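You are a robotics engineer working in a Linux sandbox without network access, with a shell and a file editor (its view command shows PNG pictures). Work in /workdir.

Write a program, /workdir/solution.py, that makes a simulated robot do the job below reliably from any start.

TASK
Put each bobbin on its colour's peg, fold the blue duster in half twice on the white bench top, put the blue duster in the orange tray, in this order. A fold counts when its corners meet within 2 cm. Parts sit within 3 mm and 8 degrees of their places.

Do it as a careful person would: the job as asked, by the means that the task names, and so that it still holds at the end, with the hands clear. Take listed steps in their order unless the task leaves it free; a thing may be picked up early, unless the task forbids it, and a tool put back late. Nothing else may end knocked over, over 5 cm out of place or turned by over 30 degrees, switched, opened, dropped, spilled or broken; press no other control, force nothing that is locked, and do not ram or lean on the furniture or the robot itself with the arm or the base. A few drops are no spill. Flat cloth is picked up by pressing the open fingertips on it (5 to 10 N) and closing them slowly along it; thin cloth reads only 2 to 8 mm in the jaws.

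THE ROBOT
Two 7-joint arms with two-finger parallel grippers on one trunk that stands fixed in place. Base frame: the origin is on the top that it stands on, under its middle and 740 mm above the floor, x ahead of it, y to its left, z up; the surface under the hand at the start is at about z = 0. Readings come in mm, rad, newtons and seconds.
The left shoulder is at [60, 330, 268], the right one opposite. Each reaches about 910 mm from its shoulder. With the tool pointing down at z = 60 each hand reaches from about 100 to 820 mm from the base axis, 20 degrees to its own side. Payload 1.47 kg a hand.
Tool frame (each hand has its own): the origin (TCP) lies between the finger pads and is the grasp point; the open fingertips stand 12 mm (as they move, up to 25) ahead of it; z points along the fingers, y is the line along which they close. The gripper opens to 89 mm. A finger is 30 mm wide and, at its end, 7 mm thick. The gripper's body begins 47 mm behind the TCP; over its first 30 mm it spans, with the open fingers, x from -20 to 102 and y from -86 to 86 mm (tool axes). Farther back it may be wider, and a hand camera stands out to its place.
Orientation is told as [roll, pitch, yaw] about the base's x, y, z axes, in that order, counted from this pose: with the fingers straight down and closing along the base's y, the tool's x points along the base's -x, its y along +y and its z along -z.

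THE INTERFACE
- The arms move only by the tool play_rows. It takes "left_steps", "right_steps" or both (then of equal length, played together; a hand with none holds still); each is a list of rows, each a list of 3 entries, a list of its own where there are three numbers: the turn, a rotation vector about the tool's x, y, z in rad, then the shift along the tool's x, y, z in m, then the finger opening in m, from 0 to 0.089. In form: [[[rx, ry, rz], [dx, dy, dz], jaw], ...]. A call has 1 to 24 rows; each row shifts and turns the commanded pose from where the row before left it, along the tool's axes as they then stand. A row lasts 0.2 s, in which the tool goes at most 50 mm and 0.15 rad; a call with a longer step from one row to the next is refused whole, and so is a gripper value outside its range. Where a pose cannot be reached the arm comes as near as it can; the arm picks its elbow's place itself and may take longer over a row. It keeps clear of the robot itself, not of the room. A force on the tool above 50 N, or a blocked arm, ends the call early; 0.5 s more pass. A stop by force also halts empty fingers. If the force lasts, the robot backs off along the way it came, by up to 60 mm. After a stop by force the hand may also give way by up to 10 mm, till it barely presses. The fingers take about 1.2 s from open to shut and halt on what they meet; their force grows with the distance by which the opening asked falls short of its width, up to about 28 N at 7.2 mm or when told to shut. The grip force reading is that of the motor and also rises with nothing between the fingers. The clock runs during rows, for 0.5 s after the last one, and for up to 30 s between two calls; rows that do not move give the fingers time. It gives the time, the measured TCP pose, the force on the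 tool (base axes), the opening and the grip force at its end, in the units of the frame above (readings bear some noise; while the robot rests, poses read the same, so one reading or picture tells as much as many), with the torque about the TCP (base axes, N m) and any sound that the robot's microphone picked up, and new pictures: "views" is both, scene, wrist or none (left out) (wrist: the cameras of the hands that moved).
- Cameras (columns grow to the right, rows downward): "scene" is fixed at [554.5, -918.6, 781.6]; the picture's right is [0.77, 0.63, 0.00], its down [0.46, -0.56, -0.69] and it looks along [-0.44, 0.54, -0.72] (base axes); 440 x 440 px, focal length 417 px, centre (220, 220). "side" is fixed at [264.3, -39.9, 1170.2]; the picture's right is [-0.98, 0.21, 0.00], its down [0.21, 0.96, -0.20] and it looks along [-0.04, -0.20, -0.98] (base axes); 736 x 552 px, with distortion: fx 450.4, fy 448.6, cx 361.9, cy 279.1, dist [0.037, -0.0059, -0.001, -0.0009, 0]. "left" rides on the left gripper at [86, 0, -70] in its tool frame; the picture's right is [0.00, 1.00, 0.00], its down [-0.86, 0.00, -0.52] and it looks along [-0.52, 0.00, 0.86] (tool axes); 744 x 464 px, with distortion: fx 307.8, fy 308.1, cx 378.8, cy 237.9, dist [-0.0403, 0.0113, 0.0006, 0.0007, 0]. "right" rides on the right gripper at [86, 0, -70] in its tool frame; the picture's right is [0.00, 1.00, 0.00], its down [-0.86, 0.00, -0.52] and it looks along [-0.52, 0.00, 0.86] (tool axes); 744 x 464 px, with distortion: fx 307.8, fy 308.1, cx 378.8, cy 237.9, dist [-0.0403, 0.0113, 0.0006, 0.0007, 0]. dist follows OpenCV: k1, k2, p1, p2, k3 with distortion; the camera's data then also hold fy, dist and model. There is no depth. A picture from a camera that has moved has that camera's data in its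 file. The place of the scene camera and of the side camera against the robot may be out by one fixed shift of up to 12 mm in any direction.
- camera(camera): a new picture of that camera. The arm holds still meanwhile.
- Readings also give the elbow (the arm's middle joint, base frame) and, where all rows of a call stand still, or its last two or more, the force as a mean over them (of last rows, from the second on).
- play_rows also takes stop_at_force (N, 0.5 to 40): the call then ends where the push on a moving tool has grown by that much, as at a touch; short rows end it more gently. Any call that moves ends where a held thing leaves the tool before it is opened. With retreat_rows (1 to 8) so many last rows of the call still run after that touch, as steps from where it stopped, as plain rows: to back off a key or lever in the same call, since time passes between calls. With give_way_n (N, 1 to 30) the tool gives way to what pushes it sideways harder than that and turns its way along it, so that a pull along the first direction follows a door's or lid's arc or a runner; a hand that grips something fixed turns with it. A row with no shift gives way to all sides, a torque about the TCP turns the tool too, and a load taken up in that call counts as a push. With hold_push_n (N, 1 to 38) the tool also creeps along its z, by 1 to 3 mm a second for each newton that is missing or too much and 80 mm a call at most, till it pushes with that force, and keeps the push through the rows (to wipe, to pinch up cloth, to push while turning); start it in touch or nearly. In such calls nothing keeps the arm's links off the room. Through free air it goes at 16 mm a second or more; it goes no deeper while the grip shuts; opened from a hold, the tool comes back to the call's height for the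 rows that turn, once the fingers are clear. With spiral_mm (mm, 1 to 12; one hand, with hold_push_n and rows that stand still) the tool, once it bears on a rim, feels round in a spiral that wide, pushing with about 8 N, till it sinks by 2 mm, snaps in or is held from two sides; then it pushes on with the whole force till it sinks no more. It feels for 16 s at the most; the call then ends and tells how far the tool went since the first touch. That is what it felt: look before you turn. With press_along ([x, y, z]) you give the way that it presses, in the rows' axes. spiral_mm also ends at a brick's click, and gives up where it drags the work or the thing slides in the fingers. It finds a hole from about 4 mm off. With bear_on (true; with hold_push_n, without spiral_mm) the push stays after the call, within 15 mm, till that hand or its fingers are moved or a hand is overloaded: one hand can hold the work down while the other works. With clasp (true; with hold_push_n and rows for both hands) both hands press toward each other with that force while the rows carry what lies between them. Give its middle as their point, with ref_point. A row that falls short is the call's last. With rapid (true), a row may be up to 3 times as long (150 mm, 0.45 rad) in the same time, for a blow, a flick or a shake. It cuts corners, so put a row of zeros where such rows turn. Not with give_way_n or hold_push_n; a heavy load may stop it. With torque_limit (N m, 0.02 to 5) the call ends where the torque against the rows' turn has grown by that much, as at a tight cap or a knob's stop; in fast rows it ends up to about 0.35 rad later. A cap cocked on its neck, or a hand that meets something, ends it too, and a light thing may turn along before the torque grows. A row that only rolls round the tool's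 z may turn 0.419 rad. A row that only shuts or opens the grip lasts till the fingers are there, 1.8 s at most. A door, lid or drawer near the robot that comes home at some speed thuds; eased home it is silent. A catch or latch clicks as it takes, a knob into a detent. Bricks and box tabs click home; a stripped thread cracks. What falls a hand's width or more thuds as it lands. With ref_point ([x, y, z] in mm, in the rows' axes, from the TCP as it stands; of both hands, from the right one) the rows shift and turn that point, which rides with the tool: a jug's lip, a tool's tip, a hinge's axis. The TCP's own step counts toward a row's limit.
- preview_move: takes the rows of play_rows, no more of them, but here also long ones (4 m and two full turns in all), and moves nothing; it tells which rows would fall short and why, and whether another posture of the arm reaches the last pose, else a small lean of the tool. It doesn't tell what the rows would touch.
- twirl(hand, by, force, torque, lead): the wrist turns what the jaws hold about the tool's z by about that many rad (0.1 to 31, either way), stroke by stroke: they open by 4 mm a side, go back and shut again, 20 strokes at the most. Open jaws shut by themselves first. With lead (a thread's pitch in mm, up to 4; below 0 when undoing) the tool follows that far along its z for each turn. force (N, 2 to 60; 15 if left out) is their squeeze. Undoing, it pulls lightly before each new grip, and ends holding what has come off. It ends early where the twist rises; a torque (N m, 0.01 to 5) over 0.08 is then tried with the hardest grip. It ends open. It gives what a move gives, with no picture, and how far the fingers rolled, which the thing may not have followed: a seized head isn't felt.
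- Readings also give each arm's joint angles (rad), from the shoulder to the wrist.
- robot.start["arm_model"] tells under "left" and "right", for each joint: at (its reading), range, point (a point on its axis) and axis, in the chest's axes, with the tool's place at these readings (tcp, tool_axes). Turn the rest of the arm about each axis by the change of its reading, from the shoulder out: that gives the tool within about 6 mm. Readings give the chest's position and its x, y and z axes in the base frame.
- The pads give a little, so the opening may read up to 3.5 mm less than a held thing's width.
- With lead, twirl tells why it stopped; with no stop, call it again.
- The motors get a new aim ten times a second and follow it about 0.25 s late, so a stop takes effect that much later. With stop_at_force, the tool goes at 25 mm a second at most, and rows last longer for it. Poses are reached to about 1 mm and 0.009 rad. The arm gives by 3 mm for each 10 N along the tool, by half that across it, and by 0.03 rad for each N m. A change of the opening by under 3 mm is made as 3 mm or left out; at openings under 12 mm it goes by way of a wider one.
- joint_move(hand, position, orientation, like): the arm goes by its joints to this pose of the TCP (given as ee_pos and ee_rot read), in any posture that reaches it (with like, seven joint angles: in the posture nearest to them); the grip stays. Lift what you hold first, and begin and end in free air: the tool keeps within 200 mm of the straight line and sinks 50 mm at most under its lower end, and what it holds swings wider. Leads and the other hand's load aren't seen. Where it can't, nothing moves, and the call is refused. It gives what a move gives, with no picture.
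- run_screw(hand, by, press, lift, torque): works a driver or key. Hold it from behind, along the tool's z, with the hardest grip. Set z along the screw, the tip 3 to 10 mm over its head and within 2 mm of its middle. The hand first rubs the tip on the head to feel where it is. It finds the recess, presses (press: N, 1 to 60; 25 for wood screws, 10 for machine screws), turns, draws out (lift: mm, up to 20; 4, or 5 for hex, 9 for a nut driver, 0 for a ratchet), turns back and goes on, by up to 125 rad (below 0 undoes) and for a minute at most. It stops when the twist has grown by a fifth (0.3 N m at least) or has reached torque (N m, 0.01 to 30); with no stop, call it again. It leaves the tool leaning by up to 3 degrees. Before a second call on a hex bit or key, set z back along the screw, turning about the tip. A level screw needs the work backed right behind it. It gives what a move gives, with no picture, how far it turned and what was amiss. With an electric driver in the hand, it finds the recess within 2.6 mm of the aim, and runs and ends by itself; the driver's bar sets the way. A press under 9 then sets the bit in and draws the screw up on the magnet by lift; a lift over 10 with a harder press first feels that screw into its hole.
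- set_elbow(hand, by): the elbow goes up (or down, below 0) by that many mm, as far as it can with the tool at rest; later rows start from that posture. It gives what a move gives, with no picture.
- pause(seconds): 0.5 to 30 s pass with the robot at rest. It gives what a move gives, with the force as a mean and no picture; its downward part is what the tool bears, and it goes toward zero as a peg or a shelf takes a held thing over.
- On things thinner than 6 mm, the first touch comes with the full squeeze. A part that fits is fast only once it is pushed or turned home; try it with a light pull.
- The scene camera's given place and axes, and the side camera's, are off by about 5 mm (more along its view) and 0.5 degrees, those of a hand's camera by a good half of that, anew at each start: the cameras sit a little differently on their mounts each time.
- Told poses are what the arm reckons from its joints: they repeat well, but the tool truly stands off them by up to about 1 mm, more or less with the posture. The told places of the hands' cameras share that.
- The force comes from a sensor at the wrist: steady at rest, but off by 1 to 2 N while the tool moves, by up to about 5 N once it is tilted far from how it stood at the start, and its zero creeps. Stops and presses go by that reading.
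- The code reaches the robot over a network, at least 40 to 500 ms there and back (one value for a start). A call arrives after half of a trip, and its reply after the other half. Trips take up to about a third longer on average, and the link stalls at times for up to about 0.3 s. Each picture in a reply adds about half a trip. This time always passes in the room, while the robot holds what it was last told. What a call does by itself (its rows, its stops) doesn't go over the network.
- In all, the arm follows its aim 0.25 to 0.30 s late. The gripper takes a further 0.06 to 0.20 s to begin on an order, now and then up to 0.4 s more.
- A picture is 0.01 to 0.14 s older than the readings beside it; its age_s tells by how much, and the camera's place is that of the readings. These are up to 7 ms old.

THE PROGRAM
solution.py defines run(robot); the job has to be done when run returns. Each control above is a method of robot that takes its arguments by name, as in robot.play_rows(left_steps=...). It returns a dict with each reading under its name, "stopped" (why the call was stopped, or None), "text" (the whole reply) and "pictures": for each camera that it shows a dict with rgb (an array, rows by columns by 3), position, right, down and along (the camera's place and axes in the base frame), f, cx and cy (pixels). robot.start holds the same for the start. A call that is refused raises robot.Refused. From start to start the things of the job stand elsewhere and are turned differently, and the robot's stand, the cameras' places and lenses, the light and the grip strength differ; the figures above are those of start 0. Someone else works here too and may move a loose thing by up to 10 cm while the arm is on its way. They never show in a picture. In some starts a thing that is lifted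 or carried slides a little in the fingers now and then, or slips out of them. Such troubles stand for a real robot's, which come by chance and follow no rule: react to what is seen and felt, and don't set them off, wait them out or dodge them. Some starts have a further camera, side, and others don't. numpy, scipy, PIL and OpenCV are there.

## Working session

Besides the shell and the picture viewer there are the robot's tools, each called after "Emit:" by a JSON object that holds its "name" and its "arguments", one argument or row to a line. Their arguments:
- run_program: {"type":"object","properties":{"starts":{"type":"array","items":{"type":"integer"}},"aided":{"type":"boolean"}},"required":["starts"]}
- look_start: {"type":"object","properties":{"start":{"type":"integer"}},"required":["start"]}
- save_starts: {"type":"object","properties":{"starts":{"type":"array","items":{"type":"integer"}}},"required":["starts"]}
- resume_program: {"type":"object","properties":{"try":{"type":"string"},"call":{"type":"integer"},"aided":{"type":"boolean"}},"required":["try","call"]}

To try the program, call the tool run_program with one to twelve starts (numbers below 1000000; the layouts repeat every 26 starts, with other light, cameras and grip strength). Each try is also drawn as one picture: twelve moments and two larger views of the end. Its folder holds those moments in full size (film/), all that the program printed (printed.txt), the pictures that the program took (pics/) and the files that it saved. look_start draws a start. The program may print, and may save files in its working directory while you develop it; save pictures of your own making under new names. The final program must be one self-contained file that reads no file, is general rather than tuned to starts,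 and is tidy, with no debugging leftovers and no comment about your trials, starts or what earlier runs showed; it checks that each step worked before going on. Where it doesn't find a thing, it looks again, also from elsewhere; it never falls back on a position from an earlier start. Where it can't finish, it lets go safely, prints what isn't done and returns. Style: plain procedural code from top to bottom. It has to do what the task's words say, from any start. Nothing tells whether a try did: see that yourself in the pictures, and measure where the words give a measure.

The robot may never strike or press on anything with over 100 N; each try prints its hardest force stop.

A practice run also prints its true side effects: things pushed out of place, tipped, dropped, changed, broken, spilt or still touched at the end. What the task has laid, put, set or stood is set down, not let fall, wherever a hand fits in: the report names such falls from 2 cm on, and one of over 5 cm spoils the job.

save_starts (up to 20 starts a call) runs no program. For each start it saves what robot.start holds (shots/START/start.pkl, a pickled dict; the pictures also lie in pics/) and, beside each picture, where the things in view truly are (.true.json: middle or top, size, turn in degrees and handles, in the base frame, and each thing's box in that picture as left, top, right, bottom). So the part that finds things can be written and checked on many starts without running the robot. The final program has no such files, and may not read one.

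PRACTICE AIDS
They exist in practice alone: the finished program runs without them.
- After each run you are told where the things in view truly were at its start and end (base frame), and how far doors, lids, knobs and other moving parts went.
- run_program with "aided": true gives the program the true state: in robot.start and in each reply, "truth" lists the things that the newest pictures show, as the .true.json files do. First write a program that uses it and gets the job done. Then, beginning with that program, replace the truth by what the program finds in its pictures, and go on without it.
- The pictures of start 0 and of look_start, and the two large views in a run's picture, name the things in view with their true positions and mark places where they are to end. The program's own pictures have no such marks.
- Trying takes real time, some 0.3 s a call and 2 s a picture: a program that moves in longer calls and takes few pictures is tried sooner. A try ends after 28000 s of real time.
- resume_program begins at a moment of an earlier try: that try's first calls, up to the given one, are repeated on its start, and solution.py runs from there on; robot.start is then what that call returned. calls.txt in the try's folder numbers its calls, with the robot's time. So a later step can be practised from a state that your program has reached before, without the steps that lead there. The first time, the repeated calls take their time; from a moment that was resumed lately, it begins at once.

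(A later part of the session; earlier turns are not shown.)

```bash
cd /workdir && sed -n 1,420p src/50_cloth.py
```

```text
# ---------------------------------------------------------------- handling cloth

def view_from_above(hand, y):
    """A view of the bench's front part, left and right of y; None if the hand cannot get there."""
    rise(hand, 110)
    y = np.clip(y, foot(hand)[1] - 480, foot(hand)[1] + 480)
    for back, height, pitch in ((70, 350, -2), (50, 350, 0), (110, 290, 8)):
        if travel(hand, vec(now["front"] - back, y, height), pointing(180, pitch)):
            return look(hand)
    return None


def find_tray():
    for hand, y in (("left", now["tray"][1]), ("left", 400), ("left", 0), ("right", 100)):
        park(other_hand(hand))
        view = view_from_above(hand, y)
        tray = view and see_tray(view)
        if tray is not None:
            now["tray"] = tray
            return
    raise GiveUp("the tray is not in sight")


def find_duster(hand="right"):
    """Looks at all of the duster from above."""
    park(other_hand(hand))
    go(hand, jaw=OPEN)
    best = None
    for y in (None, None, -500, -150, 200, None):
        view = view_from_above(hand, now["duster y"] if y is None else y)
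        duster = view and see_duster(view)
        if duster and (best is None or duster["area"] > 0.9 * best["area"]):
            best, now["duster y"] = duster, duster["middle"][1]
            if duster["area"] > 12000 and duster["hidden"].mean() < 0.03 and abs(now["duster y"] - place_of(hand)[1]) < 170:
                break
    if best is None:
        raise GiveUp("the duster is not in sight")
    cloth_log("survey", best)
    return best


def holds_cloth(hand):
    return now[hand + " jaw"] == 0 and gap_of(hand) > 0.5


def grip_of(hand):
    """Where the fingertips are, and the hand's yaw."""
    return vec(*(place_of(hand) + FINGER_REACH * axes_of(hand)[:, 2]), now[hand + " yaw"])


def carry_pose(hand, grip, lean):
    """The tool pose for a grip (x, y, z, yaw), leaning to the hand's own side, and tilted as far as the arm needs."""
    radial = grip[:2] - foot(hand)
    yaw = heading(radial) + 180 + np.clip(grip[3] - heading(radial) - 180, -165, 165)
    leaning = spin(vec(-side_of(hand), 0, 0), np.radians(lean)) @ pointing(yaw)
    tilts = (0, -10, 10, -20, 20, -30, 30, -40, 40, 50, 60, 70)
    for margin, tilt in (*itertools.product((28, 10, -100), tilts), (0, 0)):
        axes = spin(at(-across(unit(radial)), 0), np.radians(tilt)) @ leaning
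        place = grip[:3] - FINGER_REACH * axes[:, 2]
        joints = posture(hand, place, axes, margin=margin)
        if joints is not None and (margin < 28 or unfolded(joints)):
            break
    return place, axes, None


def carry(paths, step=30.0, lean=0.0, **options):
    """Takes the fingertips of one hand or both through their grips (x, y, z, yaw). Tells whether the cloth is still held."""
    paths = {hand: np.vstack([grip_of(hand), *path]) for hand, path in paths.items()}
    lengths = np.max([np.linalg.norm(np.diff(path[:, :3], axis=0), axis=1) for path in paths.values()], axis=0)
    grips = {hand: np.vstack([np.linspace(a, b, int(length / 90) + 2)[1:] for a, b, length in zip(path, path[1:], lengths)])
             for hand, path in paths.items()}
    if len(grips) == 2:
        lean = np.clip((280 - np.abs(grips["left"] - grips["right"])[:, 1]) / 8, 0, 28)
    stopped = move({hand: [carry_pose(hand, *mark) for mark in zip(grips[hand], np.broadcast_to(lean, len(grips[hand])))]
                    for hand in grips}, step, **options)
    for hand, path in paths.items():
        now[hand + " yaw"] = path[-1, 3]
    return all(holds_cloth(hand) for hand in paths) and (not stopped or "stop_at_force" in options)


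def let_go(hands, opening=PINCH_JAW):
    move({hand: [(None, None, opening)] for hand in hands}, least=8)
    move({hand: [(place_of(hand) + 30 * UP, None, None)] for hand in hands}, 12.0)
    carry({hand: [grip_of(hand) + (0, 0, 70, 0)] for hand in hands})


def off_holder(x, y):
    """The first x, from a given one on, at which the fingers can come down beside the holder."""
    return next(x + ahead for ahead in itertools.count(0, 5) if not on_holder(vec(x + ahead, y), 50))


def put_down():
    """Lowers whatever cloth is still held to the bench, and opens both hands."""
    holding = [hand for hand in HANDS if holds_cloth(hand)]
    for hand in HANDS:
        if hand not in holding:
            go(hand, jaw=OPEN)
            park(hand)
    if holding:
        grips = {hand: grip_of(hand) for hand in holding}
        middle = np.mean([grip[1] for grip in grips.values()])
        shift = np.clip(middle, now["tray"][1] - 520, now["tray"][1] - 300) - middle
        if max(grip[2] for grip in grips.values()) > 45:
            carry({hand: [(off_holder(now["front"] - 170, y + shift), y + shift, level, yaw) for level in (max(z / 2, 25), 25)]
                   for hand, (_, y, z, yaw) in grips.items()})
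        let_go(holding)


def finger_space(xy, inward, margin=4):
    """Whether open fingers round a point stay on the bench, off the holder and off the tray's rim."""
    fingers = xy + np.array([s * inward + t * across(inward) for s in (-38, -15, 15, 38) for t in (-15, 0, 15)])
    beyond = np.abs((fingers - now["tray"][:2]) @ plane_turn(now["tray"][2])) - (TRAY_HALF - 15)
    off_tray = np.linalg.norm(np.maximum(beyond, 0), axis=1).min() > 15 + margin or beyond.max() < 0
    return xy[0] < now["front"] - 8 - margin and not on_holder(fingers, 2 + margin).any() and off_tray


def pinch_postures(hand, xy, inward):
    """The yaws, with their hover postures, in which a hand can pinch at a point, closing along a direction."""
    outward = heading(xy - foot(hand)) + 180
    for turn in sorted((wrap(heading(inward) + side - outward) for side in (90, -90)), key=abs):
        if abs(turn) < 155 and finger_space(xy, inward):
            joints = hover_posture(hand, at(xy, 20), pointing(outward + turn))
            if joints is not None:
                yield outward + turn, joints


def close_look(hand, xy, yaw, joints):
    """Hovers over a point with the fingers ready, and gives the duster as seen from there; or None."""
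    rise(hand, 110)
    go(hand, jaw=PINCH_JAW)
    now[hand + " yaw"] = yaw
    return see_duster(look(hand)) if travel(hand, at(xy, HOVER), pointing(yaw), joints, HOVER - 10) else None


def pinch(hand, xy, inward, jaw, lift=20.0):
    """Presses the open fingertips on the cloth, closes them along it and lifts a little. Tells whether it is held."""
    now[hand + " yaw"] += wrap(2 * (heading(inward) + 90 - now[hand + " yaw"])) / 2
    axes = pointing(now[hand + " yaw"])
    go(hand, at(xy, 80), axes, jaw)
    go(hand, at(xy, 58), axes, stop_at_force=5)
    go(hand, at(xy, 10), axes, step=5.0, stop_at_force=3)
    trace("touched", hand, place_of(hand), inward)
    go(hand, least=2, hold_push_n=7)
    go(hand, jaw=0.0, least=10, hold_push_n=7)
    go(hand, place_of(hand) + lift * UP, step=9.0)
    cloth_log("pinched " + hand)
    if not holds_cloth(hand):
        let_go([hand])
    return holds_cloth(hand)


def corner_near(duster, xy, reach):
    corners = [corner for corner in (duster["corners"] if duster else []) if norm(corner["tip"] - xy) < reach]
    return max(corners, key=lambda corner: corner["score"] - norm(corner["tip"] - xy) / 60, default=None)


def pinch_point(corner, jaw):
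    """Where to pinch a corner along its middle line, so that the outer finger comes down just beyond its tip."""
    return corner["tip"] + (jaw / 2 - 8) * corner["inward"]


def pinch_plan(hand, corner, jaw=PINCH_JAW):
    return next(pinch_postures(hand, pinch_point(corner, jaw), corner["inward"]), None)


def pinch_corner(hand, corner, plan, jaw=PINCH_JAW):
    """Looks closely at a corner and pinches it. Gives it as seen, or None if it is not held."""
    duster = close_look(hand, pinch_point(corner, jaw), *plan)
    seen = corner_near(duster, corner["tip"], 45 if corner["score"] > 0.3 else 25)
    trace("corner", hand, corner["tip"], corner["score"], seen and (seen["tip"], seen["score"], seen["lengths"], seen["why"]))
    if seen is None and duster:
        nearest = min(duster["outline"], key=lambda point: norm(point - corner["tip"]))
        seen = {**corner, "tip": nearest, "score": 0.0} if norm(nearest - corner["tip"]) < 25 else None
    if seen is None or not finger_space(pinch_point(seen, jaw), seen["inward"], -2):
        return None
    return seen if pinch(hand, pinch_point(seen, jaw), seen["inward"], jaw) else None


def pinch_best(hand, corners, merit):
    """Pinches the best corner within reach, passing over places where that has failed. Tells whether it is held."""
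    def worth(corner):
        return merit(corner) - 0.5 * sum(norm(corner["tip"] - tip) < 30 for tip in now["missed"])

    for corner in sorted(corners, key=worth, reverse=True):
        plan = pinch_plan(hand, corner)
        if plan:
            now["missed"] = [] if pinch_corner(hand, corner, plan) else now["missed"] + [corner["tip"]]
            return holds_cloth(hand)
    return False


def slacken(hand, xy):
    """Moves a held point a little toward a place, so that a pinch there finds loose cloth to gather."""
    carry({hand: [grip_of(hand) + (*(28 * unit(xy - grip_of(hand)[:2])), 0, 0)]}, 10.0)


# ---------------------------------------------------------------- spreading and the first fold

def pointedness(duster, corner):
    """How far a corner stands out of the duster, from 0 to 1."""
    return 1 - np.sum(np.linalg.norm(duster["inner"] - corner["tip"], axis=1) < 50) * 1.5 ** 2 / (np.pi * 50 ** 2 / 2)


def draw_out():
    """Hangs the duster from the right hand and lays it down drawn out, so that a corner trails. Tells whether it is still held."""
    first = min(now["tray"][1] - TRAY_HALF - 40, 150)
    x = min(max(off_holder(now["front"] - 150, y) for y in np.arange(first - 560, first, 20)), now["front"] - 80)
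    top, y = np.sqrt(2) * DUSTER - 5, grip_of("right")[1]
    if not carry({"right": [(x, y, 330, 180), (x, (y + first) / 2, top, 180), (x, first, top, 180)]}, 40.0):
        return False
    now["reading"] = now["robot"].pause(seconds=1.0)
    cloth_log("hanging")
    path = ((15, top - 35), (190, top - 150), (520, 60), (570, 25), (535, 22))
    return carry({"right": [(x, first - ahead, z, 180) for ahead, z in path]})


def take_trailing_corner(hand, y, way):
    """With the free hand, pinches the corner that lies farthest along a way. Tells whether both hands then hold."""
    for _ in range(3):
        view = view_from_above(hand, y)
        duster = view and see_duster(view)
        if duster:
            cloth_log("trailing", duster)
            end = (duster["outline"] @ way).max()
            corners = [corner for corner in duster["corners"]
                       if corner["tip"] @ way > end - 90 and norm(corner["tip"] - grip_of(other_hand(hand))[:2]) > 170]
            if pinch_best(hand, corners, lambda corner: corner["score"] + corner["tip"] @ way / 80):
                break
    return all(holds_cloth(hand) for hand in HANDS)


def abreast(back, z, half, yaws):
    """Grips for both hands, side by side over the folding place, so far back from the bench's front edge."""
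    for gap in (55, 44, 34, 24, 14):
        y = now["tray"][1] - TRAY_HALF - gap - max(half + 16, DUSTER / 2)
        if not on_holder(grid((now["front"] - 240, y - DUSTER / 2), (now["front"], y), 10.0)).any():
            break
    places = {hand: vec(now["front"] - back, y + side_of(hand) * half) for hand in HANDS}
    return {hand: vec(off_holder(x, y) if z < 100 else x, y, z, yaws[hand]) for hand, (x, y) in places.items()}


def carry_both(stations, step=30.0, **options):
    return carry({hand: [station[hand] for station in stations] for hand in HANDS}, step, **options)


def hang_taut(longest):
    """Lifts the duster between the hands and draws it taut. Gives half their distance and their yaws; None if it is lost."""
    span = (grip_of("left") - grip_of("right"))[:2]
    yaws = {hand: now[hand + " yaw"] + 90 - heading(span) for hand in HANDS}
    lifted = {hand: grip_of(hand) + (0, 0, 100, 0) for hand in HANDS}
    if not carry_both([lifted, abreast(100, DUSTER, min(norm(span), longest) / 2 - 5, yaws)], 35.0):
        return None
    middle = (grip_of("left") + grip_of("right")) / 2
    apart = {hand: vec(middle[0], middle[1] + side_of(hand) * longest / 2, *grip_of(hand)[2:]) for hand in HANDS}
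    if not carry_both([apart], 2.5, stop_at_force=4):
        return None
    half = (grip_of("left") - grip_of("right"))[1] / 2 - 5 * bool(now["reading"]["stopped"])
    trace("stretched", half, now["reading"]["stopped"] is not None, now["reading"]["left_contact_force"], now["reading"]["right_contact_force"])
    cloth_log("taut")
    return half, yaws


def lay_out(half, yaws, depth):
    """Lays down the lower part of a duster that hangs so deep, with its lower edge toward the front."""
    path = ((10, depth + 30), (25, depth + 10), (90, depth - 35), (235, max(depth - 200, 80)))
    return carry_both([abreast(back, z, half, yaws) for back, z in path], 22.0)


def lay_rest(half, yaws):
    return carry_both([abreast(245, 70, half, yaws), abreast(235, 22, half - 10, yaws)], 22.0)


def take_from_heap(duster):
    """Gets two neighbouring corners into the hands: what trails when the duster is laid down is a corner."""
    if not pinch_best("right", duster["corners"], lambda corner: pointedness(duster, corner) - 0.3 * corner["score"]):
        return False
    if not draw_out() or not take_trailing_corner("left", grip_of("right")[1] + 400, vec(0, 1)):
        return False
    hung = hang_taut(np.sqrt(2) * DUSTER - 55)
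    if not hung or not lay_out(*hung, min(DUSTER ** 2 / (2 * hung[0] + 55), DUSTER - 45)) or not lay_rest(*hung):
        return False
    let_go(["right"])
    return take_trailing_corner("right", grip_of("left")[1] - 250, vec(1, 0))


def choose_pair(duster):
    """Two corners, or a corner and a point on its hem, for the left and the right hand, each with its pinch plan."""
    ranked = []
    for left, right in itertools.permutations(duster["corners"], 2):
        span = left["tip"] - right["tip"]
        sure, other = sorted((left["score"], right["score"]), reverse=True)
        if 220 < norm(span) < DUSTER + 20 and span[1] > 0.4 * norm(span):
            hem, whole = hem_between(duster, left, right), norm(span) > DUSTER - 35
            ahead = (left["tip"][0] + right["tip"][0]) / 2 - duster["middle"][0]
            if other > 0.5 or (hem > 0.65 and (sure > 0.5 or whole)):
                ranked.append((sure + other + hem + whole + norm(span) / 500 + np.clip(ahead / 200, -0.5, 0.5), left, right))
    for merit, left, right in sorted(ranked, key=lambda entry: -entry[0]):
        plans = [pinch_plan("left", left, TUNE["jaw"]), pinch_plan("right", right, TUNE["jaw"])]
        trace("pair", merit, [(c["tip"], c["score"]) for c in (left, right)], [plan and plan[0] for plan in plans])
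        if all(plans) and gap_between(arm_balls("left", plans[0][1]), arm_balls("right", plans[1][1])) > 25:
            return {"left": (left, plans[0]), "right": (right, plans[1])}
    return None


def take_pair(pair):
    """Pinches a corner with each hand. Gives them as they were seen, or None if they are not both held."""
    park("right")
    left = pinch_corner("left", *pair["left"], TUNE["jaw"])
    if left:
        slacken("left", pair["right"][0]["tip"])
    right = left and pinch_corner("right", *pair["right"], TUNE["jaw"])
    return {"left": left, "right": right} if right and holds_cloth("left") else None


def lower_corners(half, yaws):
    """Starts the fold and gives the two corners of the half that lies on the bench, if it lies flat; else None."""
    corners = {}
    for back, z in ((155, 128), (120, 100)):
        if len(corners) < 2 and carry_both([abreast(back, z, half, yaws)], 20.0):
            for hand in set(HANDS) - set(corners):
                corner = corner_near(see_duster(look(hand)), vec(now["front"] - 55, grip_of(hand)[1] + 16 * side_of(hand)), 70)
                trace("lower", hand, corner and (corner["tip"], corner["score"], corner["lengths"], corner["why"]))
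                if corner and corner["score"] > 0.05:
                    corners[hand] = corner
    cloth_log("half laid")
    flat = len(corners) == 2 and abs(norm(corners["left"]["tip"] - corners["right"]["tip"]) - DUSTER) < 20
    return corners if flat else None


def fold_over(corners):
    """Lays the held corners on the lower ones; what the fingers have gathered unrolls when they open."""
    along = unit(corners["left"]["tip"] - corners["right"]["tip"])
    back, inset = across(along), TUNE["unroll"] * (TUNE["jaw"] - 8) / np.sqrt(2)
    goals = {hand: corners[hand]["tip"] + inset * (back - side_of(hand) * along) for hand in HANDS}
    path = ((28, 72), (8, 35), (0, 16), (0, TUNE["low"]))
    arrived = carry({hand: [(*(goals[hand] + short * back), z, now[hand + " yaw"] + heading(along) - 90) for short, z in path]
                     for hand in HANDS}, 12.0)
    cloth_log("over")
    if arrived:
        let_go(HANDS, OPEN)
        cloth_log("released")
    return arrived


def spread_or_fold(duster):
    """Works the duster further open, and folds it in half if it can be taken by two neighbouring corners. Tells whether it did."""
    pair = choose_pair(duster) if duster["area"] > 0.3 * DUSTER ** 2 and now["pairs in a row"] < 4 else None
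    now["pairs in a row"] = now["pairs in a row"] + 1 if pair else 0
    held = take_pair(pair) if pair else take_from_heap(duster)
    hung = held and hang_taut(DUSTER - 30)
    if hung and lay_out(*hung, DUSTER - 30):
        now["duster y"] = (grip_of("left") + grip_of("right"))[1] / 2
        if pair and hung[0] > DUSTER / 2 - 38 and abs(norm(held["left"]["tip"] - held["right"]["tip"]) - DUSTER) < 45:
            corners = lower_corners(*hung)
            if corners and fold_over(corners):
                return True
        lay_rest(*hung)
    return False


# ---------------------------------------------------------------- the second fold and the tray

def has_moved(duster, seen):
    drift = np.linalg.norm(seen["outline"][~seen["hidden"]][::5, None] - duster["outline"], axis=2).min(axis=1)
    trace("drift", np.percentile(drift, [50, 75, 90]))
    return np.percentile(drift, 75) > 10


def take_with_both(duster, points, yaws):
    """Pinches all layers at two points close together, one hand after the other. Tells whether both hold."""
    park("right")
    for hand in HANDS:
        inward = toward(yaws[hand] + 90)
        plan = min(pinch_postures(hand, points[hand], inward), key=lambda plan: abs(wrap(plan[0] - yaws[hand])), default=None)
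        seen = plan and close_look(hand, points[hand], *plan)
        trace("edge", hand, points[hand], plan and plan[0], bool(seen))
        if not seen or (hand == "left" and has_moved(duster, seen)) or not pinch(hand, points[hand], inward, TUNE["jaw2"], 8.0):
            return False
        if hand == "left":
            carry({hand: [grip_of(hand)]}, 10.0, lean=35.0)
    return holds_cloth("left")


def carry_ridge(stations, step):
    """Takes the held fold of the duster through stations: its middle, its height, and the heading it faces."""
    span = (grip_of("left") - grip_of("right"))[:2]
    return carry({hand: [(*(xy + side_of(hand) * norm(span) / 2 * toward(facing + 90)), z, now[hand + " yaw"] + wrap(facing + 90 - heading(span)))
                         for xy, z, facing in stations] for hand in HANDS}, step)


def lift_ridge():
    middle, facing = (grip_of("left") + grip_of("right"))[:2] / 2, heading(grip_of("left") - grip_of("right")) - 90
    return carry_ridge([(middle, 90, facing), (middle, DUSTER / 2 + 25, facing)], 14.0)


def lay_quarter(middle, facing, floor):
    """Lays down the duster that hangs from its second fold, free ends first, round a middle. Tells whether it was held till then."""
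    depth = DUSTER / 2 - TUNE["jaw2"] / 2
    path = ((30, depth + 65), (-98, depth + 55), (-98, depth + 12), (-80, depth - 8), (-40, depth - 45), (50, 30), (66, 12))
    stations = [(middle + ahead * toward(facing), floor + z, facing) for ahead, z in path]
    laid = carry_ridge(stations[:2], 18.0) and now["robot"].pause(seconds=1.0)
    cloth_log("ridge hangs")
    laid = laid and carry_ridge(stations[2:], 12.0)
    cloth_log("ridge laid")
    if laid:
        let_go(HANDS, 45.0)
    return laid


def fold_again(duster):
    """Lifts the halved duster along its middle, so that its ends hang together, and lays it down."""
    front_left, front_right, back_right, back_left = quadrangle_of(duster)
    front, back = (front_left + front_right) / 2, (back_left + back_right) / 2
    points = {"left": back + 16 * unit(front - back), "right": front - 16 * unit(front - back)}
    if not take_with_both(duster, points, dict.fromkeys(HANDS, heading(back - front))) or not lift_ridge():
        return False
    return lay_quarter(vec(now["front"] - 140, now["tray"][1] - TRAY_HALF - 50 - DUSTER / 4), 0.0, 0.0)
```

```bash
cd /workdir && sed -n 420,470p src/50_cloth.py; cat src/40_cloth_see.py; cat src/90_main.py; cat dev/prelude.py dev/e8.py
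```

```text
def lay_in_tray(duster):
    """Takes the folded duster by its second fold and lays it in the tray."""
    front_left, front_right = quadrangle_of(duster)[:2]
    along = unit(front_left - front_right)
    back = (TUNE["jaw2"] / 2 - 8) * across(along)
    points = {"left": front_left - 16 * along + back, "right": front_right + 16 * along + back}
    if not take_with_both(duster, points, {"left": heading(-along), "right": heading(along)}) or not lift_ridge():
        return False
    if not carry_ridge([(now["tray"][:2], 300, now["tray"][2])], 22.0):
        return False
    trace("tray again", [see_tray(look(hand)) for hand in HANDS])
    return lay_quarter(now["tray"][:2], now["tray"][2], TRAY_FLOOR)


def is_folded(duster, folds):
    """Whether the duster has the outline that so many folds give it."""
    corners = quadrangle_of(duster)
    sides = np.linalg.norm(corners - np.roll(corners, -1, axis=0), axis=1)
    fill = duster["area"] / cv2.contourArea(corners.astype(np.float32))
    trace("outline", folds, corners.round().tolist(), sides, fill)
    return np.abs(sides - DUSTER / vec(folds, 2, folds, 2)).max() < TUNE.get("slack", 25) and abs(fill - 1) < TUNE.get("slack", 25) / 250


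def in_tray(duster):
    return np.abs((duster["outline"] - now["tray"][:2]) @ plane_turn(now["tray"][2])).max() < TRAY_HALF - 4


def fold_duster():
    """Looks at the duster and takes the next step, until it lies in the tray folded twice; a spoilt fold is done afresh."""
    find_tray()
    now["duster y"], folds = now["tray"][1] - 350, 0
    for _ in range(TUNE["rounds"]):
        duster = find_duster()
        if folds and not is_folded(duster, folds):
            folds = 0
        keep(f"folds{folds}_{_}")
        if folds == 0:
            folds = int(spread_or_fold(duster))
        elif folds == 1:
            folds += fold_again(duster)
        elif in_tray(duster):
            return
        else:
            find_tray()
            if lay_in_tray(duster):
                now["duster y"] = now["tray"][1]
        put_down()
    raise GiveUp("the duster is not folded and in the tray")


# ---------------------------------------------------------------- duster and tray in pictures

def disc(diameter):
    return cv2.getStructuringElement(cv2.MORPH_ELLIPSE, (int(diameter) | 1,) * 2)


def see_duster(view, level=3.0, cell=1.5):
    """The duster's outline (counter-clockwise, a point every 1.5 mm), stripes and corners; None if it is not seen."""
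    xy = grid((20, -950), (now["front"] + 120, 750), cell)
    colours, seen = sample(view, xy, level)
    red, green, blue = np.moveaxis(np.log(np.maximum(balanced(view, colours), 0.02)), -1, 0)
    tint, chill = (cv2.GaussianBlur(blue - other, (0, 0), 0.7) for other in (red, green))
    eye, free = view["place"], seen.copy()
    for height in (PLATE_TOP, PLATE_TOP + BOBBIN_HEIGHT):
        scale = (eye[2] - level) / (eye[2] - height)
        free &= np.linalg.norm(xy - eye[:2] - scale * (peg_of("blue") - eye[:2]), axis=2) > DISC_RADIUS * scale + 2
    dark = cv2.morphologyEx((free & (tint > 0.26) & (chill > 0.12)).astype(np.uint8), cv2.MORPH_OPEN, disc(2))
    distance = cell * cv2.distanceTransform(1 - dark, cv2.DIST_L2, 3)
    bench = seen & (distance > 15) & (distance < 45) & (green > -0.6) & (np.abs(tint) < 0.15)
    if not bench.any():
        return None
    pale = free & (distance < 13) & (tint > np.median(tint[bench]) + 0.1) & (chill > np.median(chill[bench]) + 0.055)
    mask = cv2.morphologyEx(cv2.morphologyEx(dark | pale, cv2.MORPH_OPEN, disc(2)), cv2.MORPH_CLOSE, disc(8 / cell))
    contour = max(cv2.findContours(mask, cv2.RETR_EXTERNAL, cv2.CHAIN_APPROX_NONE)[0], key=cv2.contourArea, default=None)
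    if contour is None or cv2.contourArea(contour) * cell ** 2 < 1500:
        return None
    cells = contour[::1 if cv2.contourArea(contour[..., ::-1].copy(), True) > 0 else -1, 0, ::-1]
    points = ndimage.gaussian_filter1d(xy[tuple(cells.T)], 0.8, axis=0, mode="wrap")
    lengths = np.concatenate([[0], np.cumsum(np.linalg.norm(np.diff(points, axis=0), axis=1))])
    stations = np.arange(0, lengths[-1], 1.5)
    outline = np.column_stack([np.interp(stations, lengths, c) for c in points.T])
    hidden = cv2.dilate((~seen).astype(np.uint8), disc(10 / cell))[tuple(cells.T)]
    slopes = (cv2.Sobel(tint, cv2.CV_32F, 0, 1) + 1j * cv2.Sobel(tint, cv2.CV_32F, 1, 0)) ** 2
    inner = cv2.erode(mask, disc(8 / cell)) > 0
    duster = {"outline": outline, "hidden": np.interp(stations, lengths, hidden) > 0,
              "inner": xy[inner], "slopes": slopes[inner], "area": cv2.contourArea(outline.astype(np.float32))}
    duster["middle"] = duster["inner"].mean(axis=0) if inner.any() else outline.mean(axis=0)
    duster["corners"] = sorted(find_corners(duster), key=lambda corner: -corner["score"])
    return duster


def edge_from(points):
    """Fits the edge along points that lead away from a corner: a point on it, its direction and its visible length."""
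    near = points[3:19]
    middle = near.mean(axis=0)
    direction = np.linalg.svd(near - middle)[2][0]
    direction *= np.sign(direction @ (near[-1] - near[0]))
    chords = points[8:] - points[:-8]
    astray = (chords @ direction < 0.8 * np.linalg.norm(chords, axis=1)) & (np.arange(len(chords)) > 2)
    return middle, direction, 1.5 * (np.argmax(astray) + 5 if astray.any() else len(points))


def find_corners(duster):
    """The outline's points; a point scores near 1 if it is sharp, square and in line with the stripes, as a true corner is."""
    outline = duster["outline"]
    before, after = outline - np.roll(outline, 10, axis=0), np.roll(outline, -10, axis=0) - outline
    bends = wrap(np.degrees(np.arctan2(after[:, 1], after[:, 0]) - np.arctan2(before[:, 1], before[:, 0])))
    for i in np.flatnonzero((bends > 40) & (bends == ndimage.maximum_filter1d(bends, 21, mode="wrap"))):
        if duster["hidden"].take(np.arange(i - 14, i + 15), mode="wrap").any():
            continue
        middles, edges, lengths = zip(*(edge_from(outline.take(i + way * np.arange(80), axis=0, mode="wrap")) for way in (1, -1)))
        opening = wrap(heading(edges[1]) - heading(edges[0]))
        tip = outline[i]
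        if 30 < opening < 150:
            tip = middles[0] + edges[0] * np.linalg.solve(np.column_stack([edges[0], -edges[1]]), middles[1] - middles[0])[0]
        blunt = norm(tip - outline[i])
        slopes = duster["slopes"][np.linalg.norm(duster["inner"] - outline[i], axis=1) < 42]
        stripes = np.degrees(np.angle(slopes.sum())) / 2
        askew = np.mean([abs(wrap(4 * (heading(edge) - stripes))) / 4 for edge in edges])
        score = np.exp(-((opening - 90) / 25) ** 2 - (askew / 16) ** 2 - (max(blunt - 2.5, 0) / 2.5) ** 2)
        yield {"tip": tip if blunt < 6 else outline[i], "edges": edges, "lengths": lengths, "score": float(score),
               "inward": unit(unit(after[i]) - unit(before[i])) if score < 0.2 else unit(edges[0] + edges[1]),
               "index": i, "why": (opening, askew, blunt)}


def hem_between(duster, first, second):
    """How much of the shorter way round the outline between two corners is a straight hem, from 0 to 1."""
    count = len(duster["outline"])
    steps = (second["index"] - first["index"] + count // 2) % count - count // 2
    points = duster["outline"].take(first["index"] + np.arange(0, steps, 12 * np.sign(steps)), axis=0, mode="wrap")
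    in_line = []
    for a, b in zip(points, points[2:]):
        slopes = duster["slopes"][np.linalg.norm(duster["inner"] - (a + b) / 2, axis=1) < 28]
        in_line.append(abs(wrap(4 * heading(b - a) - 2 * np.degrees(np.angle(slopes.sum())))) < 60)
    return np.mean(in_line) * (1.5 * abs(steps) < 1.2 * norm(first["tip"] - second["tip"]))


def quadrangle_of(duster):
    """The four corners of a squarish outline: front left, front right, back right, back left."""
    facing = wrap(4 * cv2.minAreaRect(duster["outline"].astype(np.float32))[2]) / 4
    return np.array([duster["outline"][(duster["outline"] @ toward(facing + turn)).argmax()] for turn in (45, -45, -135, 135)])


def see_tray(view):
    """The tray's middle and turn, if all of it is in the picture; else None."""
    xy = grid((-50, -600), (now["front"] + 50, 800), 3.0)
    colours, seen = sample(view, xy, TRAY_RIM)
    mask = cv2.morphologyEx((colour_fit(balanced(view, colours), "copper") * seen > 0.4).astype(np.uint8), cv2.MORPH_OPEN, disc(2))
    contour = max(cv2.findContours(mask, cv2.RETR_EXTERNAL, cv2.CHAIN_APPROX_NONE)[0], key=cv2.contourArea, default=None)
    if contour is None:
        return None
    middle, size, turn = cv2.minAreaRect(xy[contour[:, 0, 1], contour[:, 0, 0]].astype(np.float32))
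    trace("tray", middle, size, turn)
    return vec(*middle, wrap(4 * turn) / 4) if np.all(np.abs(np.array(size) - 2 * TRAY_HALF) < 25) else None


# ---------------------------------------------------------------- the job

def begin(robot):
    now.clear()
    now.update({"robot": robot, "reading": robot.start, "front": 500.0, "seated": [], "failed": [], "missed": [],
                "pairs in a row": 0, "tray": vec(300, 200, 0)})
    read_arm_model(robot.start)
    for hand in HANDS:
        now[hand + " jaw"], now[hand + " camera"] = min(gap_of(hand), OPEN), np.zeros(6)


def run(robot):
    begin(robot)
    try:
        hand = survey()
        put_bobbins(hand)
        go(hand, jaw=OPEN)
        keep('bobbins')
        fold_duster()
    except GiveUp as reason:
        trace("GAVE UP", reason)
        print("Not done:", reason)


import time as _time, pickle as _pickle
np.set_printoptions(precision=1, suppress=True, linewidth=200)
_T0 = _time.time()
def _fmt(a):
    if isinstance(a, (float, np.floating)): return f"{a:.2f}"
    if isinstance(a, (tuple, list)): return "(" + ", ".join(_fmt(b) for b in a) + ")"
    if isinstance(a, dict): return "{" + ", ".join(f"{k}: {_fmt(b)}" for k, b in a.items()) + "}"
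    return str(a)
def trace(*a):
    if a[0][0] == '?' and not a[1]: return
    with open('log.txt', 'a') as f:
        print(f"[{now['reading']['clock']:.0f}|{_time.time()-_T0:.0f}|c{_N[0]}]", *[_fmt(b) for b in a], file=f)
_N = [0]
_PIC = [0]
_CLOCK = [0]
_STATES = []
_TRUTH = {}
class Spy:
    def __init__(self, robot): self.r = robot; self.start = robot.start; self.Refused = robot.Refused; self.note(robot.start)
    def note(self, r):
        for t in (r.get('truth') or []): _TRUTH[t['name']] = t
    def __getattr__(self, name):
        f = getattr(self.r, name)
        def g(*a, **k):
            r = f(*a, **k); _N[0] += 1; self.note(r)
            if r.get('stopped') and 'as much as was asked' not in str(r['stopped']):
                trace("STOPPED", name, r['stopped'][:110], *[r.get(h + x) for h in HANDS for x in ('_ee_pos', '_contact_force', '_joint angles')])
            if name == 'camera':
                _PIC[0] += 1
                with open('cams.txt', 'a') as c: print(_PIC[0], _N[0], k['camera'], gap_of('left'), gap_of('right'), file=c)
            if 'clock' in r: _CLOCK[0] = r['clock']
            return r
        return g
def truth_log(tag, colour):
    t = _TRUTH.get(colour + ' wire bobbin')
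    if t: trace("   truth", tag, t['centre'], t.get('tilt'), "peg", peg_of(colour), "H", _TRUTH['bobbin holder']['centre'], _TRUTH['bobbin holder']['yaw'])
_begin = begin
def begin(robot): _begin(Spy(robot))
def cloth_truth():
    now["robot"].camera(camera="side")
    return _TRUTH.get('blue duster')
def cloth_log(tag, duster=None, scene=False):
    if duster: trace("   seen", 'pic', _PIC[0], 'area %.2f' % (duster['area'] / DUSTER ** 2), [(c['tip'].round().astype(int).tolist(), round(c['score'], 2)) for c in duster['corners'][:4]])
    if 'truth' not in now["robot"].start: return
    if not duster: now["robot"].camera(camera="scene")
    d = _TRUTH.get('blue duster')
    trace("   cloth", tag, np.array(d['own_corners']).round().astype(int).tolist(), d['lies_open'], 'top', int(d['top_z']),
          *[f"{h[0]}={(place_of(h) + 25 * axes_of(h)[:, 2]).round().astype(int).tolist()}/{gap_of(h)}" for h in HANDS if now[h + ' jaw'] < 70])
def keep(tag):
    with open(f'state_{tag}.pkl', 'wb') as f:
        _pickle.dump({'_clock': _CLOCK[0], '_tag': tag, **{k: v for k, v in now.items() if k not in ('robot', 'reading', 'survey')}}, f)
    trace("KEPT", tag, _CLOCK[0])
def restore():
    import base64, zlib
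    clock = now['reading']['clock']
    if clock < 1: return None
    states = [_pickle.loads(zlib.decompress(base64.b64decode(s))) for s in _STATES]
    state = min(states, key=lambda s: abs(s['_clock'] - clock))
    trace("RESTORED", state['_tag'], state['_clock'], clock)
    now.update({k: v for k, v in state.items() if k[0] != '_'})
    return state['_tag']
_run = run
_heap = take_from_heap
_COUNT = [0]
def take_from_heap(duster):
    _COUNT[0] += 1
    if _COUNT[0] > TUNE['heaps']: raise GiveUp("enough heaps")
    return _heap(duster)
def run(robot):
    rng = np.random.default_rng(int(robot.start['pictures']['scene']['f'] * 1000 + abs(robot.start['pictures']['scene']['position'][0]) * 10))
    TUNE.update(jaw=float(rng.choice([60, 44])), jaw2=float(rng.choice([60, 44])), low=float(rng.choice([6, 12])), rounds=8, heaps=2, slack=50)
    with open('log.txt', 'a') as f: print('TUNE', TUNE, file=f)
    try:
        _run(robot)
    except Exception:
        import traceback
        trace("CRASH", traceback.format_exc())
```

```bash
cd /workdir && cat src/30_bobbins.py
```

```text
# ---------------------------------------------------------------- looking about

def side_of(hand):
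    return 1 if hand == "left" else -1


def rise(hand, height):
    if place_of(hand)[2] < height - 5:
        go(hand, at(place_of(hand), height))


def park(hand):
    """Takes an empty hand out of the way, high over its own side of the bench."""
    rise(hand, 110)
    for azimuth, height in ((20, 400), (45, 400), (0, 450)):
        azimuth *= side_of(hand)
        if travel(hand, at(foot(hand) + 340 * toward(azimuth), height), pointing(azimuth + 180)):
            return


def lookouts(hand):
    """Views of the bench from high up, from one place after another."""
    rise(hand, 110)
    for azimuth, reach, height, pitch in ((20, 380, 380, 12), (75, 380, 380, 12), (-35, 380, 380, 12),
                                          (-65, 380, 330, 0), (0, 300, 280, -5), (50, 450, 280, 5), (100, 300, 300, 0)):
        azimuth *= side_of(hand)
        if travel(hand, at(foot(hand) + reach * toward(azimuth), height), pointing(azimuth + 180, pitch)):
            yield look(hand)


def look_at(hand, xy, distance, turn=0.0, aside=0.0):
    """A view of a place on the bench, with the camera turned from its outer side by about that much; or None."""
    for lean, twist in itertools.product((0.0, 15.0, 30.0), (1.0, 0.6)):
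        yaw = heading(xy - foot(hand)) + 180 + turn * twist
        axes = pointing(yaw, 22 - lean)
        sight = unit(axes @ vec(-0.39, 0, 0.92))
        place = at(xy + aside * across(toward(yaw)), 0) - distance * sight - axes @ vec(86, 0, -70)
        place[2] = max(place[2], HOVER)
        if travel(hand, place, axes):
            return look(hand)
    return None


def survey():
    """Finds the bench's front edge and the holder, and picks the hand for the bobbins."""
    for hand in HANDS:
        park(hand)
    for hand in HANDS[::-1]:
        views = []
        for view in lookouts(hand):
            views.append(view)
            front, length = max((bench_edge(v, 0, 1, (300, -900), (750, 900)) for v in views), key=lambda e: e[1])
            view["holder"] = search_holder(view, foot(hand) - (200, 520), foot(hand) + (420, 520), cell=4.0)
            pose, colours, score = max((v["holder"] for v in views), key=lambda h: h[2])
            trace("survey", hand, front, length, view["holder"])
            if len(views) >= 3 and length > 250 and score > 0.5:
                now.update({"front": front - 8, "holder": pose, "colours": colours, "survey": views})
                return min(HANDS, key=lambda h: norm(foot(h) - pose[:2]))
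        park(hand)
    raise GiveUp("the bobbin holder is not in sight")


def track_holder(view):
    """Brings the holder's pose up to date from a view; tells whether it was seen."""
    pose, count = fit_holder(view, now["holder"], (3.0, 1.5))
    if count < 110:
        rough, _, score = search_holder(view, now["holder"][:2] - 130, now["holder"][:2] + 130, now["colours"], now["seated"])
        other, other_count = fit_holder(view, rough)
        if score > 0.3 and other_count > count + 10:
            pose, count = other, other_count
    trace("holder", pose, count)
    if count >= 60:
        now["holder"] = vec(*pose[:2], now["holder"][2] + wrap(pose[2] - now["holder"][2]))
    return count >= 60


def find_holder(hand):
    views = (look_at(hand, now["holder"][:2], distance) for distance in (280, 380))
    if not any(view and track_holder(view) for view in itertools.chain(views, lookouts(hand))):
        raise GiveUp("the bobbin holder is lost from sight")


def calibrate_on_holder(hand):
    """Measures how the hand's camera sits on its mount."""
    for _ in range(3):
        views, poses = [], []
        for distance, turn, aside in ((260, -85, 40), (200, 0, 0), (260, 85, 40)):
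            view = look_at(hand, now["holder"][:2], distance, turn, aside)
            if view and track_holder(view):
                views.append(view)
                poses.append(now["holder"])
        if len(views) > 1 and np.ptp(poses, axis=0).max() < 16:
            correction, pose, spread = calibrate(views, poses)
            trace("calibration", correction, pose, spread)
            if spread < 1.2:
                now[hand + " camera"], now["holder"] = correction, pose
                return
        find_holder(hand)


# ---------------------------------------------------------------- bobbins

def peg_of(colour):
    return peg_places(now["holder"])[now["colours"].index(colour)]


def loose_bobbin(view, colour, low, high):
    """The foot (x, y, z) of an upright bobbin on the bench or the holder's plate, with its score; or None."""
    found = []
    for level in (0.0, PLATE_TOP):
        seen = see_bobbin(view, colour, low, high, level + BOBBIN_HEIGHT)
        if seen and level_at(seen[0]) == level and seen[1] > (0.38 if on_holder(seen[0], 25) else 0.1):
            found.append((at(seen[0], level), seen[1]))
    return max(found, key=lambda f: f[1], default=None)


def bobbin_anywhere(views, colour):
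    found = (loose_bobbin(view, colour, (-200, -900), (now["front"], 900)) for view in views)
    return max((f for f in found if f), key=lambda f: f[1], default=(None,))[0]


def obstacles_for(colour):
    loose = [(spot[:2], BOBBIN_RADIUS) for c, spot in now["spots"].items() if c != colour and spot is not None]
    return loose + [(peg_of(c), BOBBIN_RADIUS if c in now["seated"] else BORE_RADIUS) for c in COLOURS]


def finger_room(xy, axes, obstacles):
    """Room beside the open fingers, and under the camera if that hangs low, at a grip on a bobbin."""
    parts = [xy + side * 38 * axes[:2, 1] for side in (-1, 1)]
    if (axes @ vec(102, 0, -47))[2] < 12:
        parts.append(xy + (axes @ vec(95, 0, -55))[:2])
    return min([norm(part - spot) - radius for part in parts for spot, radius in obstacles] + [32.0])


def hover_posture(hand, place, axes):
    """A posture at hover height from which the hand can sink to a pose; or None."""
    other = other_balls(hand)
    low = posture(hand, place, axes, other)
    high = None if low is None else inverse(hand, at(place, HOVER), axes, low)
    return high if high is not None and clearance(hand, high, other) > 8 else None


def approaches(hand, spot, pitch, obstacles=()):
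    """Tool poses and hover postures for taking or setting an upright bobbin, the best first."""
    outward = heading(spot[:2] - foot(hand)) + 180
    merits = {turn: finger_room(spot[:2], pointing(outward + turn, pitch), obstacles) for turn in range(-150, 151, 15)}
    for turn in sorted(merits, key=lambda t: 0.06 * abs(t) - merits[t]):
        place, axes = spot + GRIP_HEIGHT * UP, pointing(outward + turn, pitch)
        joints = hover_posture(hand, place, axes) if merits[turn] > 12 else None
        if joints is not None:
            yield place, axes, joints


def hover_over(hand, choices):
    """Goes over the first of the poses to which the hand can then sink."""
    for place, axes, joints in itertools.islice(choices, 4):
        if travel(hand, at(place, HOVER), axes, joints, HOVER - 10) and reachable(hand, [(place, axes, None)]):
            return True
        if now["reading"]["stopped"] and gap_of(hand) < 30:
            break
    return False


def holds_bobbin(hand):
    return 33 < gap_of(hand) < 44 and now[hand + " jaw"] == 0


def low_way(hand, colour):
    """Marks that take a gripped bobbin toward its peg just over the bench, as far as the way is free."""
    start, axes, obstacles = place_of(hand) + SKIM * UP, axes_of(hand), obstacles_for(colour)
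    ways = []
    for aside in (0, 20, -20, 40, -40, 60, -60):
        direction, joints, end = toward(heading(peg_of(colour) - start[:2]) + aside), joints_of(hand), start
        for place in start + np.arange(12, 500, 12)[:, None] * at(direction, 0):
            joints = inverse(hand, place, axes, joints)
            lifted = None if joints is None else inverse(hand, at(place, HOVER), axes, joints)
            if (lifted is None or not unfolded(lifted) or clearance(hand, joints) < 15 or on_holder(place[:2], 45)
                    or room_at(place[:2]) < 30 or finger_room(place[:2], axes, obstacles) < 16
                    or min(norm(place[:2] - spot) - radius for spot, radius in obstacles) < BOBBIN_RADIUS + 12):
                break
            end = min(end, place, key=lambda p: norm(p[:2] - peg_of(colour)))
        ways.append([(start, axes, None), (end, axes, None)])
    return min(ways, key=lambda way: norm(way[-1][0][:2] - peg_of(colour)))


def grip_and_lift(hand, place, axes, colour=None):
    """Sinks round a bobbin, grips it and comes up again; one bound for its peg stays low while it can. Tells whether it is held."""
    if not go(hand, place, axes, 60.0, stop_at_force=10):
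        go(hand, jaw=0.0)
    if holds_bobbin(hand) and colour:
        way = low_way(hand, colour)
        trace("skim", way[0][0], way[1][0], norm(way[1][0][:2] - peg_of(colour)))
        move({hand: way}, step=20.0, least=2)
        now["spots"][colour] = at(place_of(hand), level_at(place_of(hand)[:2]))
    if not holds_bobbin(hand):
        go(hand, jaw=60.0)
    go(hand, at(place_of(hand), HOVER), axes, step=20.0)
    trace("lifted", gap_of(hand))
    return holds_bobbin(hand)


def take_bobbin(hand, colour):
    """From the hover, looks at an upright bobbin twice on the way down and takes it. Tells whether it is held."""
    axes = axes_of(hand)
    for tolerance in (14.0, 4.0):
        spot = now["spots"][colour]
        seen = loose_bobbin(look(hand), colour, spot[:2] - 15, spot[:2] + 15)
        trace("take", colour, spot, seen)
        if seen is None or norm(seen[0] - spot) > tolerance:
            rise(hand, HOVER + 60)
            seen = loose_bobbin(look(hand), colour, spot[:2] - 150, spot[:2] + 150)
            now["spots"][colour] = seen and seen[0]
            return False
        now["spots"][colour] = seen[0]
        if tolerance > 5:
            go(hand, seen[0] + (BOBBIN_HEIGHT + 34) * UP, axes, 60.0)
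    return grip_and_lift(hand, now["spots"][colour] + GRIP_HEIGHT * UP, axes, colour)


def release_bobbin(hand, opening=53.0):
    go(hand, jaw=opening)
    rise(hand, HOVER)


def seat_bobbin(hand, colour, pitch):
    """Carries the held bobbin to its peg and lowers it to the plate. Tells whether it got down."""
    for _ in range(4):
        if not holds_bobbin(hand) or not hover_over(hand, approaches(hand, at(peg_of(colour), PLATE_TOP), pitch)):
            return False
        planned, axes = peg_of(colour), axes_of(hand)
        if not track_holder(look(hand)):
            find_holder(hand)
        elif norm(peg_of(colour) - planned) < 12 and holds_bobbin(hand):
            aimed = peg_of(colour)
            go(hand, at(aimed, PEG_TOP + GRIP_HEIGHT + 18), axes)
            if track_holder(look(hand)) and norm(peg_of(colour) - aimed) < 3 and holds_bobbin(hand):
                seat = at(peg_of(colour), PLATE_TOP + GRIP_HEIGHT)
                truth_log("over peg", colour)
                move({hand: [(seat + (PEG_TOP - PLATE_TOP + 12) * UP, axes, None), (seat - 2 * UP, axes, None)]},
                     step=5.0, stop_at_force=8)
                trace("lowered", place_of(hand) - seat, now["reading"][hand + "_contact_force"])
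                if 15 < place_of(hand)[2] - seat[2] < PEG_TOP - PLATE_TOP + 3 and holds_bobbin(hand):
                    go(hand, least=3, hold_push_n=8, spiral_mm=5, press_along=(axes.T @ -UP).tolist())
                    trace("spiral", place_of(hand) - seat)
                short = place_of(hand)[2] - seat[2]
                if short < 15 and holds_bobbin(hand):
                    return True
                if short > PEG_TOP - PLATE_TOP - 8:
                    rise(hand, HOVER)
                    return False
            rise(hand, HOVER)
    return False


def free_spots(hand, colour):
    """Bare places within easy reach of a hand, the roomiest first."""
    xy = grid((100, -800), (now["front"], 800), 25.0).reshape(-1, 2)
    room = np.min([room_at(xy)] + [np.linalg.norm(xy - spot, axis=1) - radius for spot, radius in obstacles_for(colour)], axis=0)
    merit = np.minimum(room, 110) - 0.15 * np.abs(np.linalg.norm(xy - foot(hand), axis=1) - 330)
    return [xy[i] for i in np.argsort(-merit)[:150] if room[i] > 45 and not on_holder(xy[i], 40)]


def set_down(hand, colour, choices):
    """Stands the held bobbin on the bench, by the first of the poses that can be reached."""
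    if holds_bobbin(hand) and hover_over(hand, choices) and holds_bobbin(hand):
        go(hand, at(place_of(hand), GRIP_HEIGHT + 25))
        go(hand, at(place_of(hand), 22), step=4.0, stop_at_force=4)
        now["spots"][colour] = at(place_of(hand), 0)
        release_bobbin(hand, 70.0)
    elif holds_bobbin(hand):
        raise GiveUp(f"there is no place to set the {colour} bobbin down")
    else:
        go(hand, jaw=60.0)
        now["spots"][colour] = None


def helping_hands(hand):
    """The hand and then the other one, with the idle one out of the way."""
    yield hand
    park(hand)
    yield other_hand(hand)


def shift_bobbin(hand, colour):
    """Moves an awkwardly placed bobbin, with either hand, to where the given hand reaches it easily."""
    for helper in helping_hands(hand):
        for pitch in (0, -10, 15, -22, 30):
            if hover_over(helper, approaches(helper, now["spots"][colour], pitch, obstacles_for(colour))):
                if take_bobbin(helper, colour):
                    set_down(helper, colour, (choice for xy in free_spots(hand, colour)[::3]
                                              for choice in approaches(helper, at(xy, 0), pitch, obstacles_for(colour))))
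                if helper != hand:
                    park(helper)
                return


def upright_poses(helper, hand, colour, pitch):
    """Poses with room for a hand that leans far over while it stands a bobbin up."""
    obstacles = obstacles_for(colour)
    for xy in free_spots(hand, colour)[::2]:
        for turn in (0, -30, 30, -60, 60, -90, 90):
            axes = pointing(heading(xy - foot(helper)) + 180 + turn, pitch)
            behind = [xy - distance * unit(axes[:2, 2]) for distance in (55, 100, 150)]
            if all(norm(p - spot) > radius + 88 for p in behind for spot, radius in obstacles) and room_at(behind[0]) > 60:
                joints = hover_posture(helper, at(xy, 26), axes)
                if joints is not None:
                    yield at(xy, 26), axes, joints
                    break


def stand_up(hand, colour, pose):
    """Takes a bobbin that lies on its side by its winding, tips it upright and sets it down."""
    obstacles = obstacles_for(colour)
    for helper in helping_hands(hand):
        for pitch, flip in itertools.product((-8, 5, -16), (0, 180)):
            place, axes = at(pose, level_at(pose[:2]) + 31), pointing(pose[2] + flip, pitch)
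            joints = hover_posture(helper, place, axes) if finger_room(pose[:2], axes, obstacles) > 9 else None
            if joints is None or not hover_over(helper, iter([(place, axes, joints)])):
                continue
            go(helper, jaw=60.0)
            seen = see_lying_bobbin(look(helper), colour, pose[:2] - 20, pose[:2] + 20, obstacles)
            trace("stand up", colour, pose, seen)
            if seen is not None and abs(wrap(2 * (seen[2] - pose[2]))) < 60:
                axes = pointing(pose[2] + flip + wrap(2 * (seen[2] - pose[2])) / 2, pitch)
                place = at(seen, place[2]) - 10 * axes[:, 2] * (1, 1, 0)
                go(helper, at(place, 75), axes)
                if grip_and_lift(helper, place, axes):
                    set_down(helper, colour, upright_poses(helper, hand, colour, min(pitch + 72, 66)))
            if helper != hand:
                park(helper)
            return


def search_bobbin(hand, colour):
    """Looks all over the bench for a bobbin, and sets it upright if it lies on its side."""
    go(hand, jaw=OPEN)
    for view in lookouts(hand):
        now["spots"][colour] = bobbin_anywhere([view], colour)
        if now["spots"][colour] is not None:
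            return
        pose = see_lying_bobbin(view, colour, (-200, -900), (now["front"], 900), obstacles_for(colour))
        if pose is not None:
            stand_up(hand, colour, pose)
            return


def is_seated(view, colour):
    top = PLATE_TOP + BOBBIN_HEIGHT
    seen = see_bobbin(view, colour, peg_of(colour) - 10, peg_of(colour) + 10, top)
    trace("seated", colour, seen, peg_of(colour))
    return seen is not None and norm(seen[0] - peg_of(colour)) < 5


def put_bobbin(hand, colour):
    """One attempt at getting a bobbin onto its peg, or into a better place for that."""
    spot, obstacles = now["spots"][colour], obstacles_for(colour)
    if spot is None or (spot[2] > 0 and norm(spot[:2] - peg_of(colour)) < 10):
        view = look_at(hand, peg_of(colour), 220) if spot is not None else None
        if view and track_holder(view) and is_seated(view, colour):
            now["seated"].append(colour)
        else:
            search_bobbin(hand, colour)
        return
    pitches = sorted((0, -8, -15, -22, -26, 15), key=lambda p: now["failed"].count((colour, p)))
    pitches = (p for p in pitches if any(approaches(hand, at(peg_of(colour), PLATE_TOP), p)))
    pitch = next((p for p in pitches if any(approaches(hand, spot, p, obstacles))), None)
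    trace("bobbin", colour, spot, "pitch", pitch)
    if pitch is None or now["failed"].count((colour, pitch)) > 1:
        shift_bobbin(hand, colour)
        now["failed"] = [entry for entry in now["failed"] if entry[0] != colour]
    elif not hover_over(hand, approaches(hand, spot, pitch, obstacles)):
        now["failed"].append((colour, pitch))
    elif take_bobbin(hand, colour):
        spot = now["spots"][colour]
        if seat_bobbin(hand, colour, pitch):
            release_bobbin(hand)
            now["spots"][colour] = at(peg_of(colour), PLATE_TOP)
            if is_seated(look(hand), colour):
                now["seated"].append(colour)
        else:
            now["failed"] += [(colour, pitch)] * holds_bobbin(hand)
            set_down(hand, colour, approaches(hand, spot, pitch, obstacles))


def turn_of(hand, colour):
    """Pegs close to the arm come first, as the hand leans over the others there; then the bobbins nearest the holder."""
    spot = now["spots"][colour]
    return min(norm(peg_of(colour) - foot(hand)), 165), np.inf if spot is None else norm(spot[:2] - now["holder"][:2])


def put_bobbins(hand):
    calibrate_on_holder(hand)
    views = [{**view, **corrected(view["told"], now[hand + " camera"])} for view in now.pop("survey")]
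    now["spots"] = {colour: bobbin_anywhere(views, colour) for colour in COLOURS}
    map_room(views)
    trace("spots", now["spots"])
    for colour in sorted(COLOURS, key=lambda c: turn_of(hand, c)) * 3:
        for _ in range(5):
            if colour not in now["seated"]:
                put_bobbin(hand, colour)
    missing = [colour for colour in COLOURS if colour not in now["seated"]]
    if missing:
        raise GiveUp("these bobbins are not on their pegs: " + ", ".join(missing))
```

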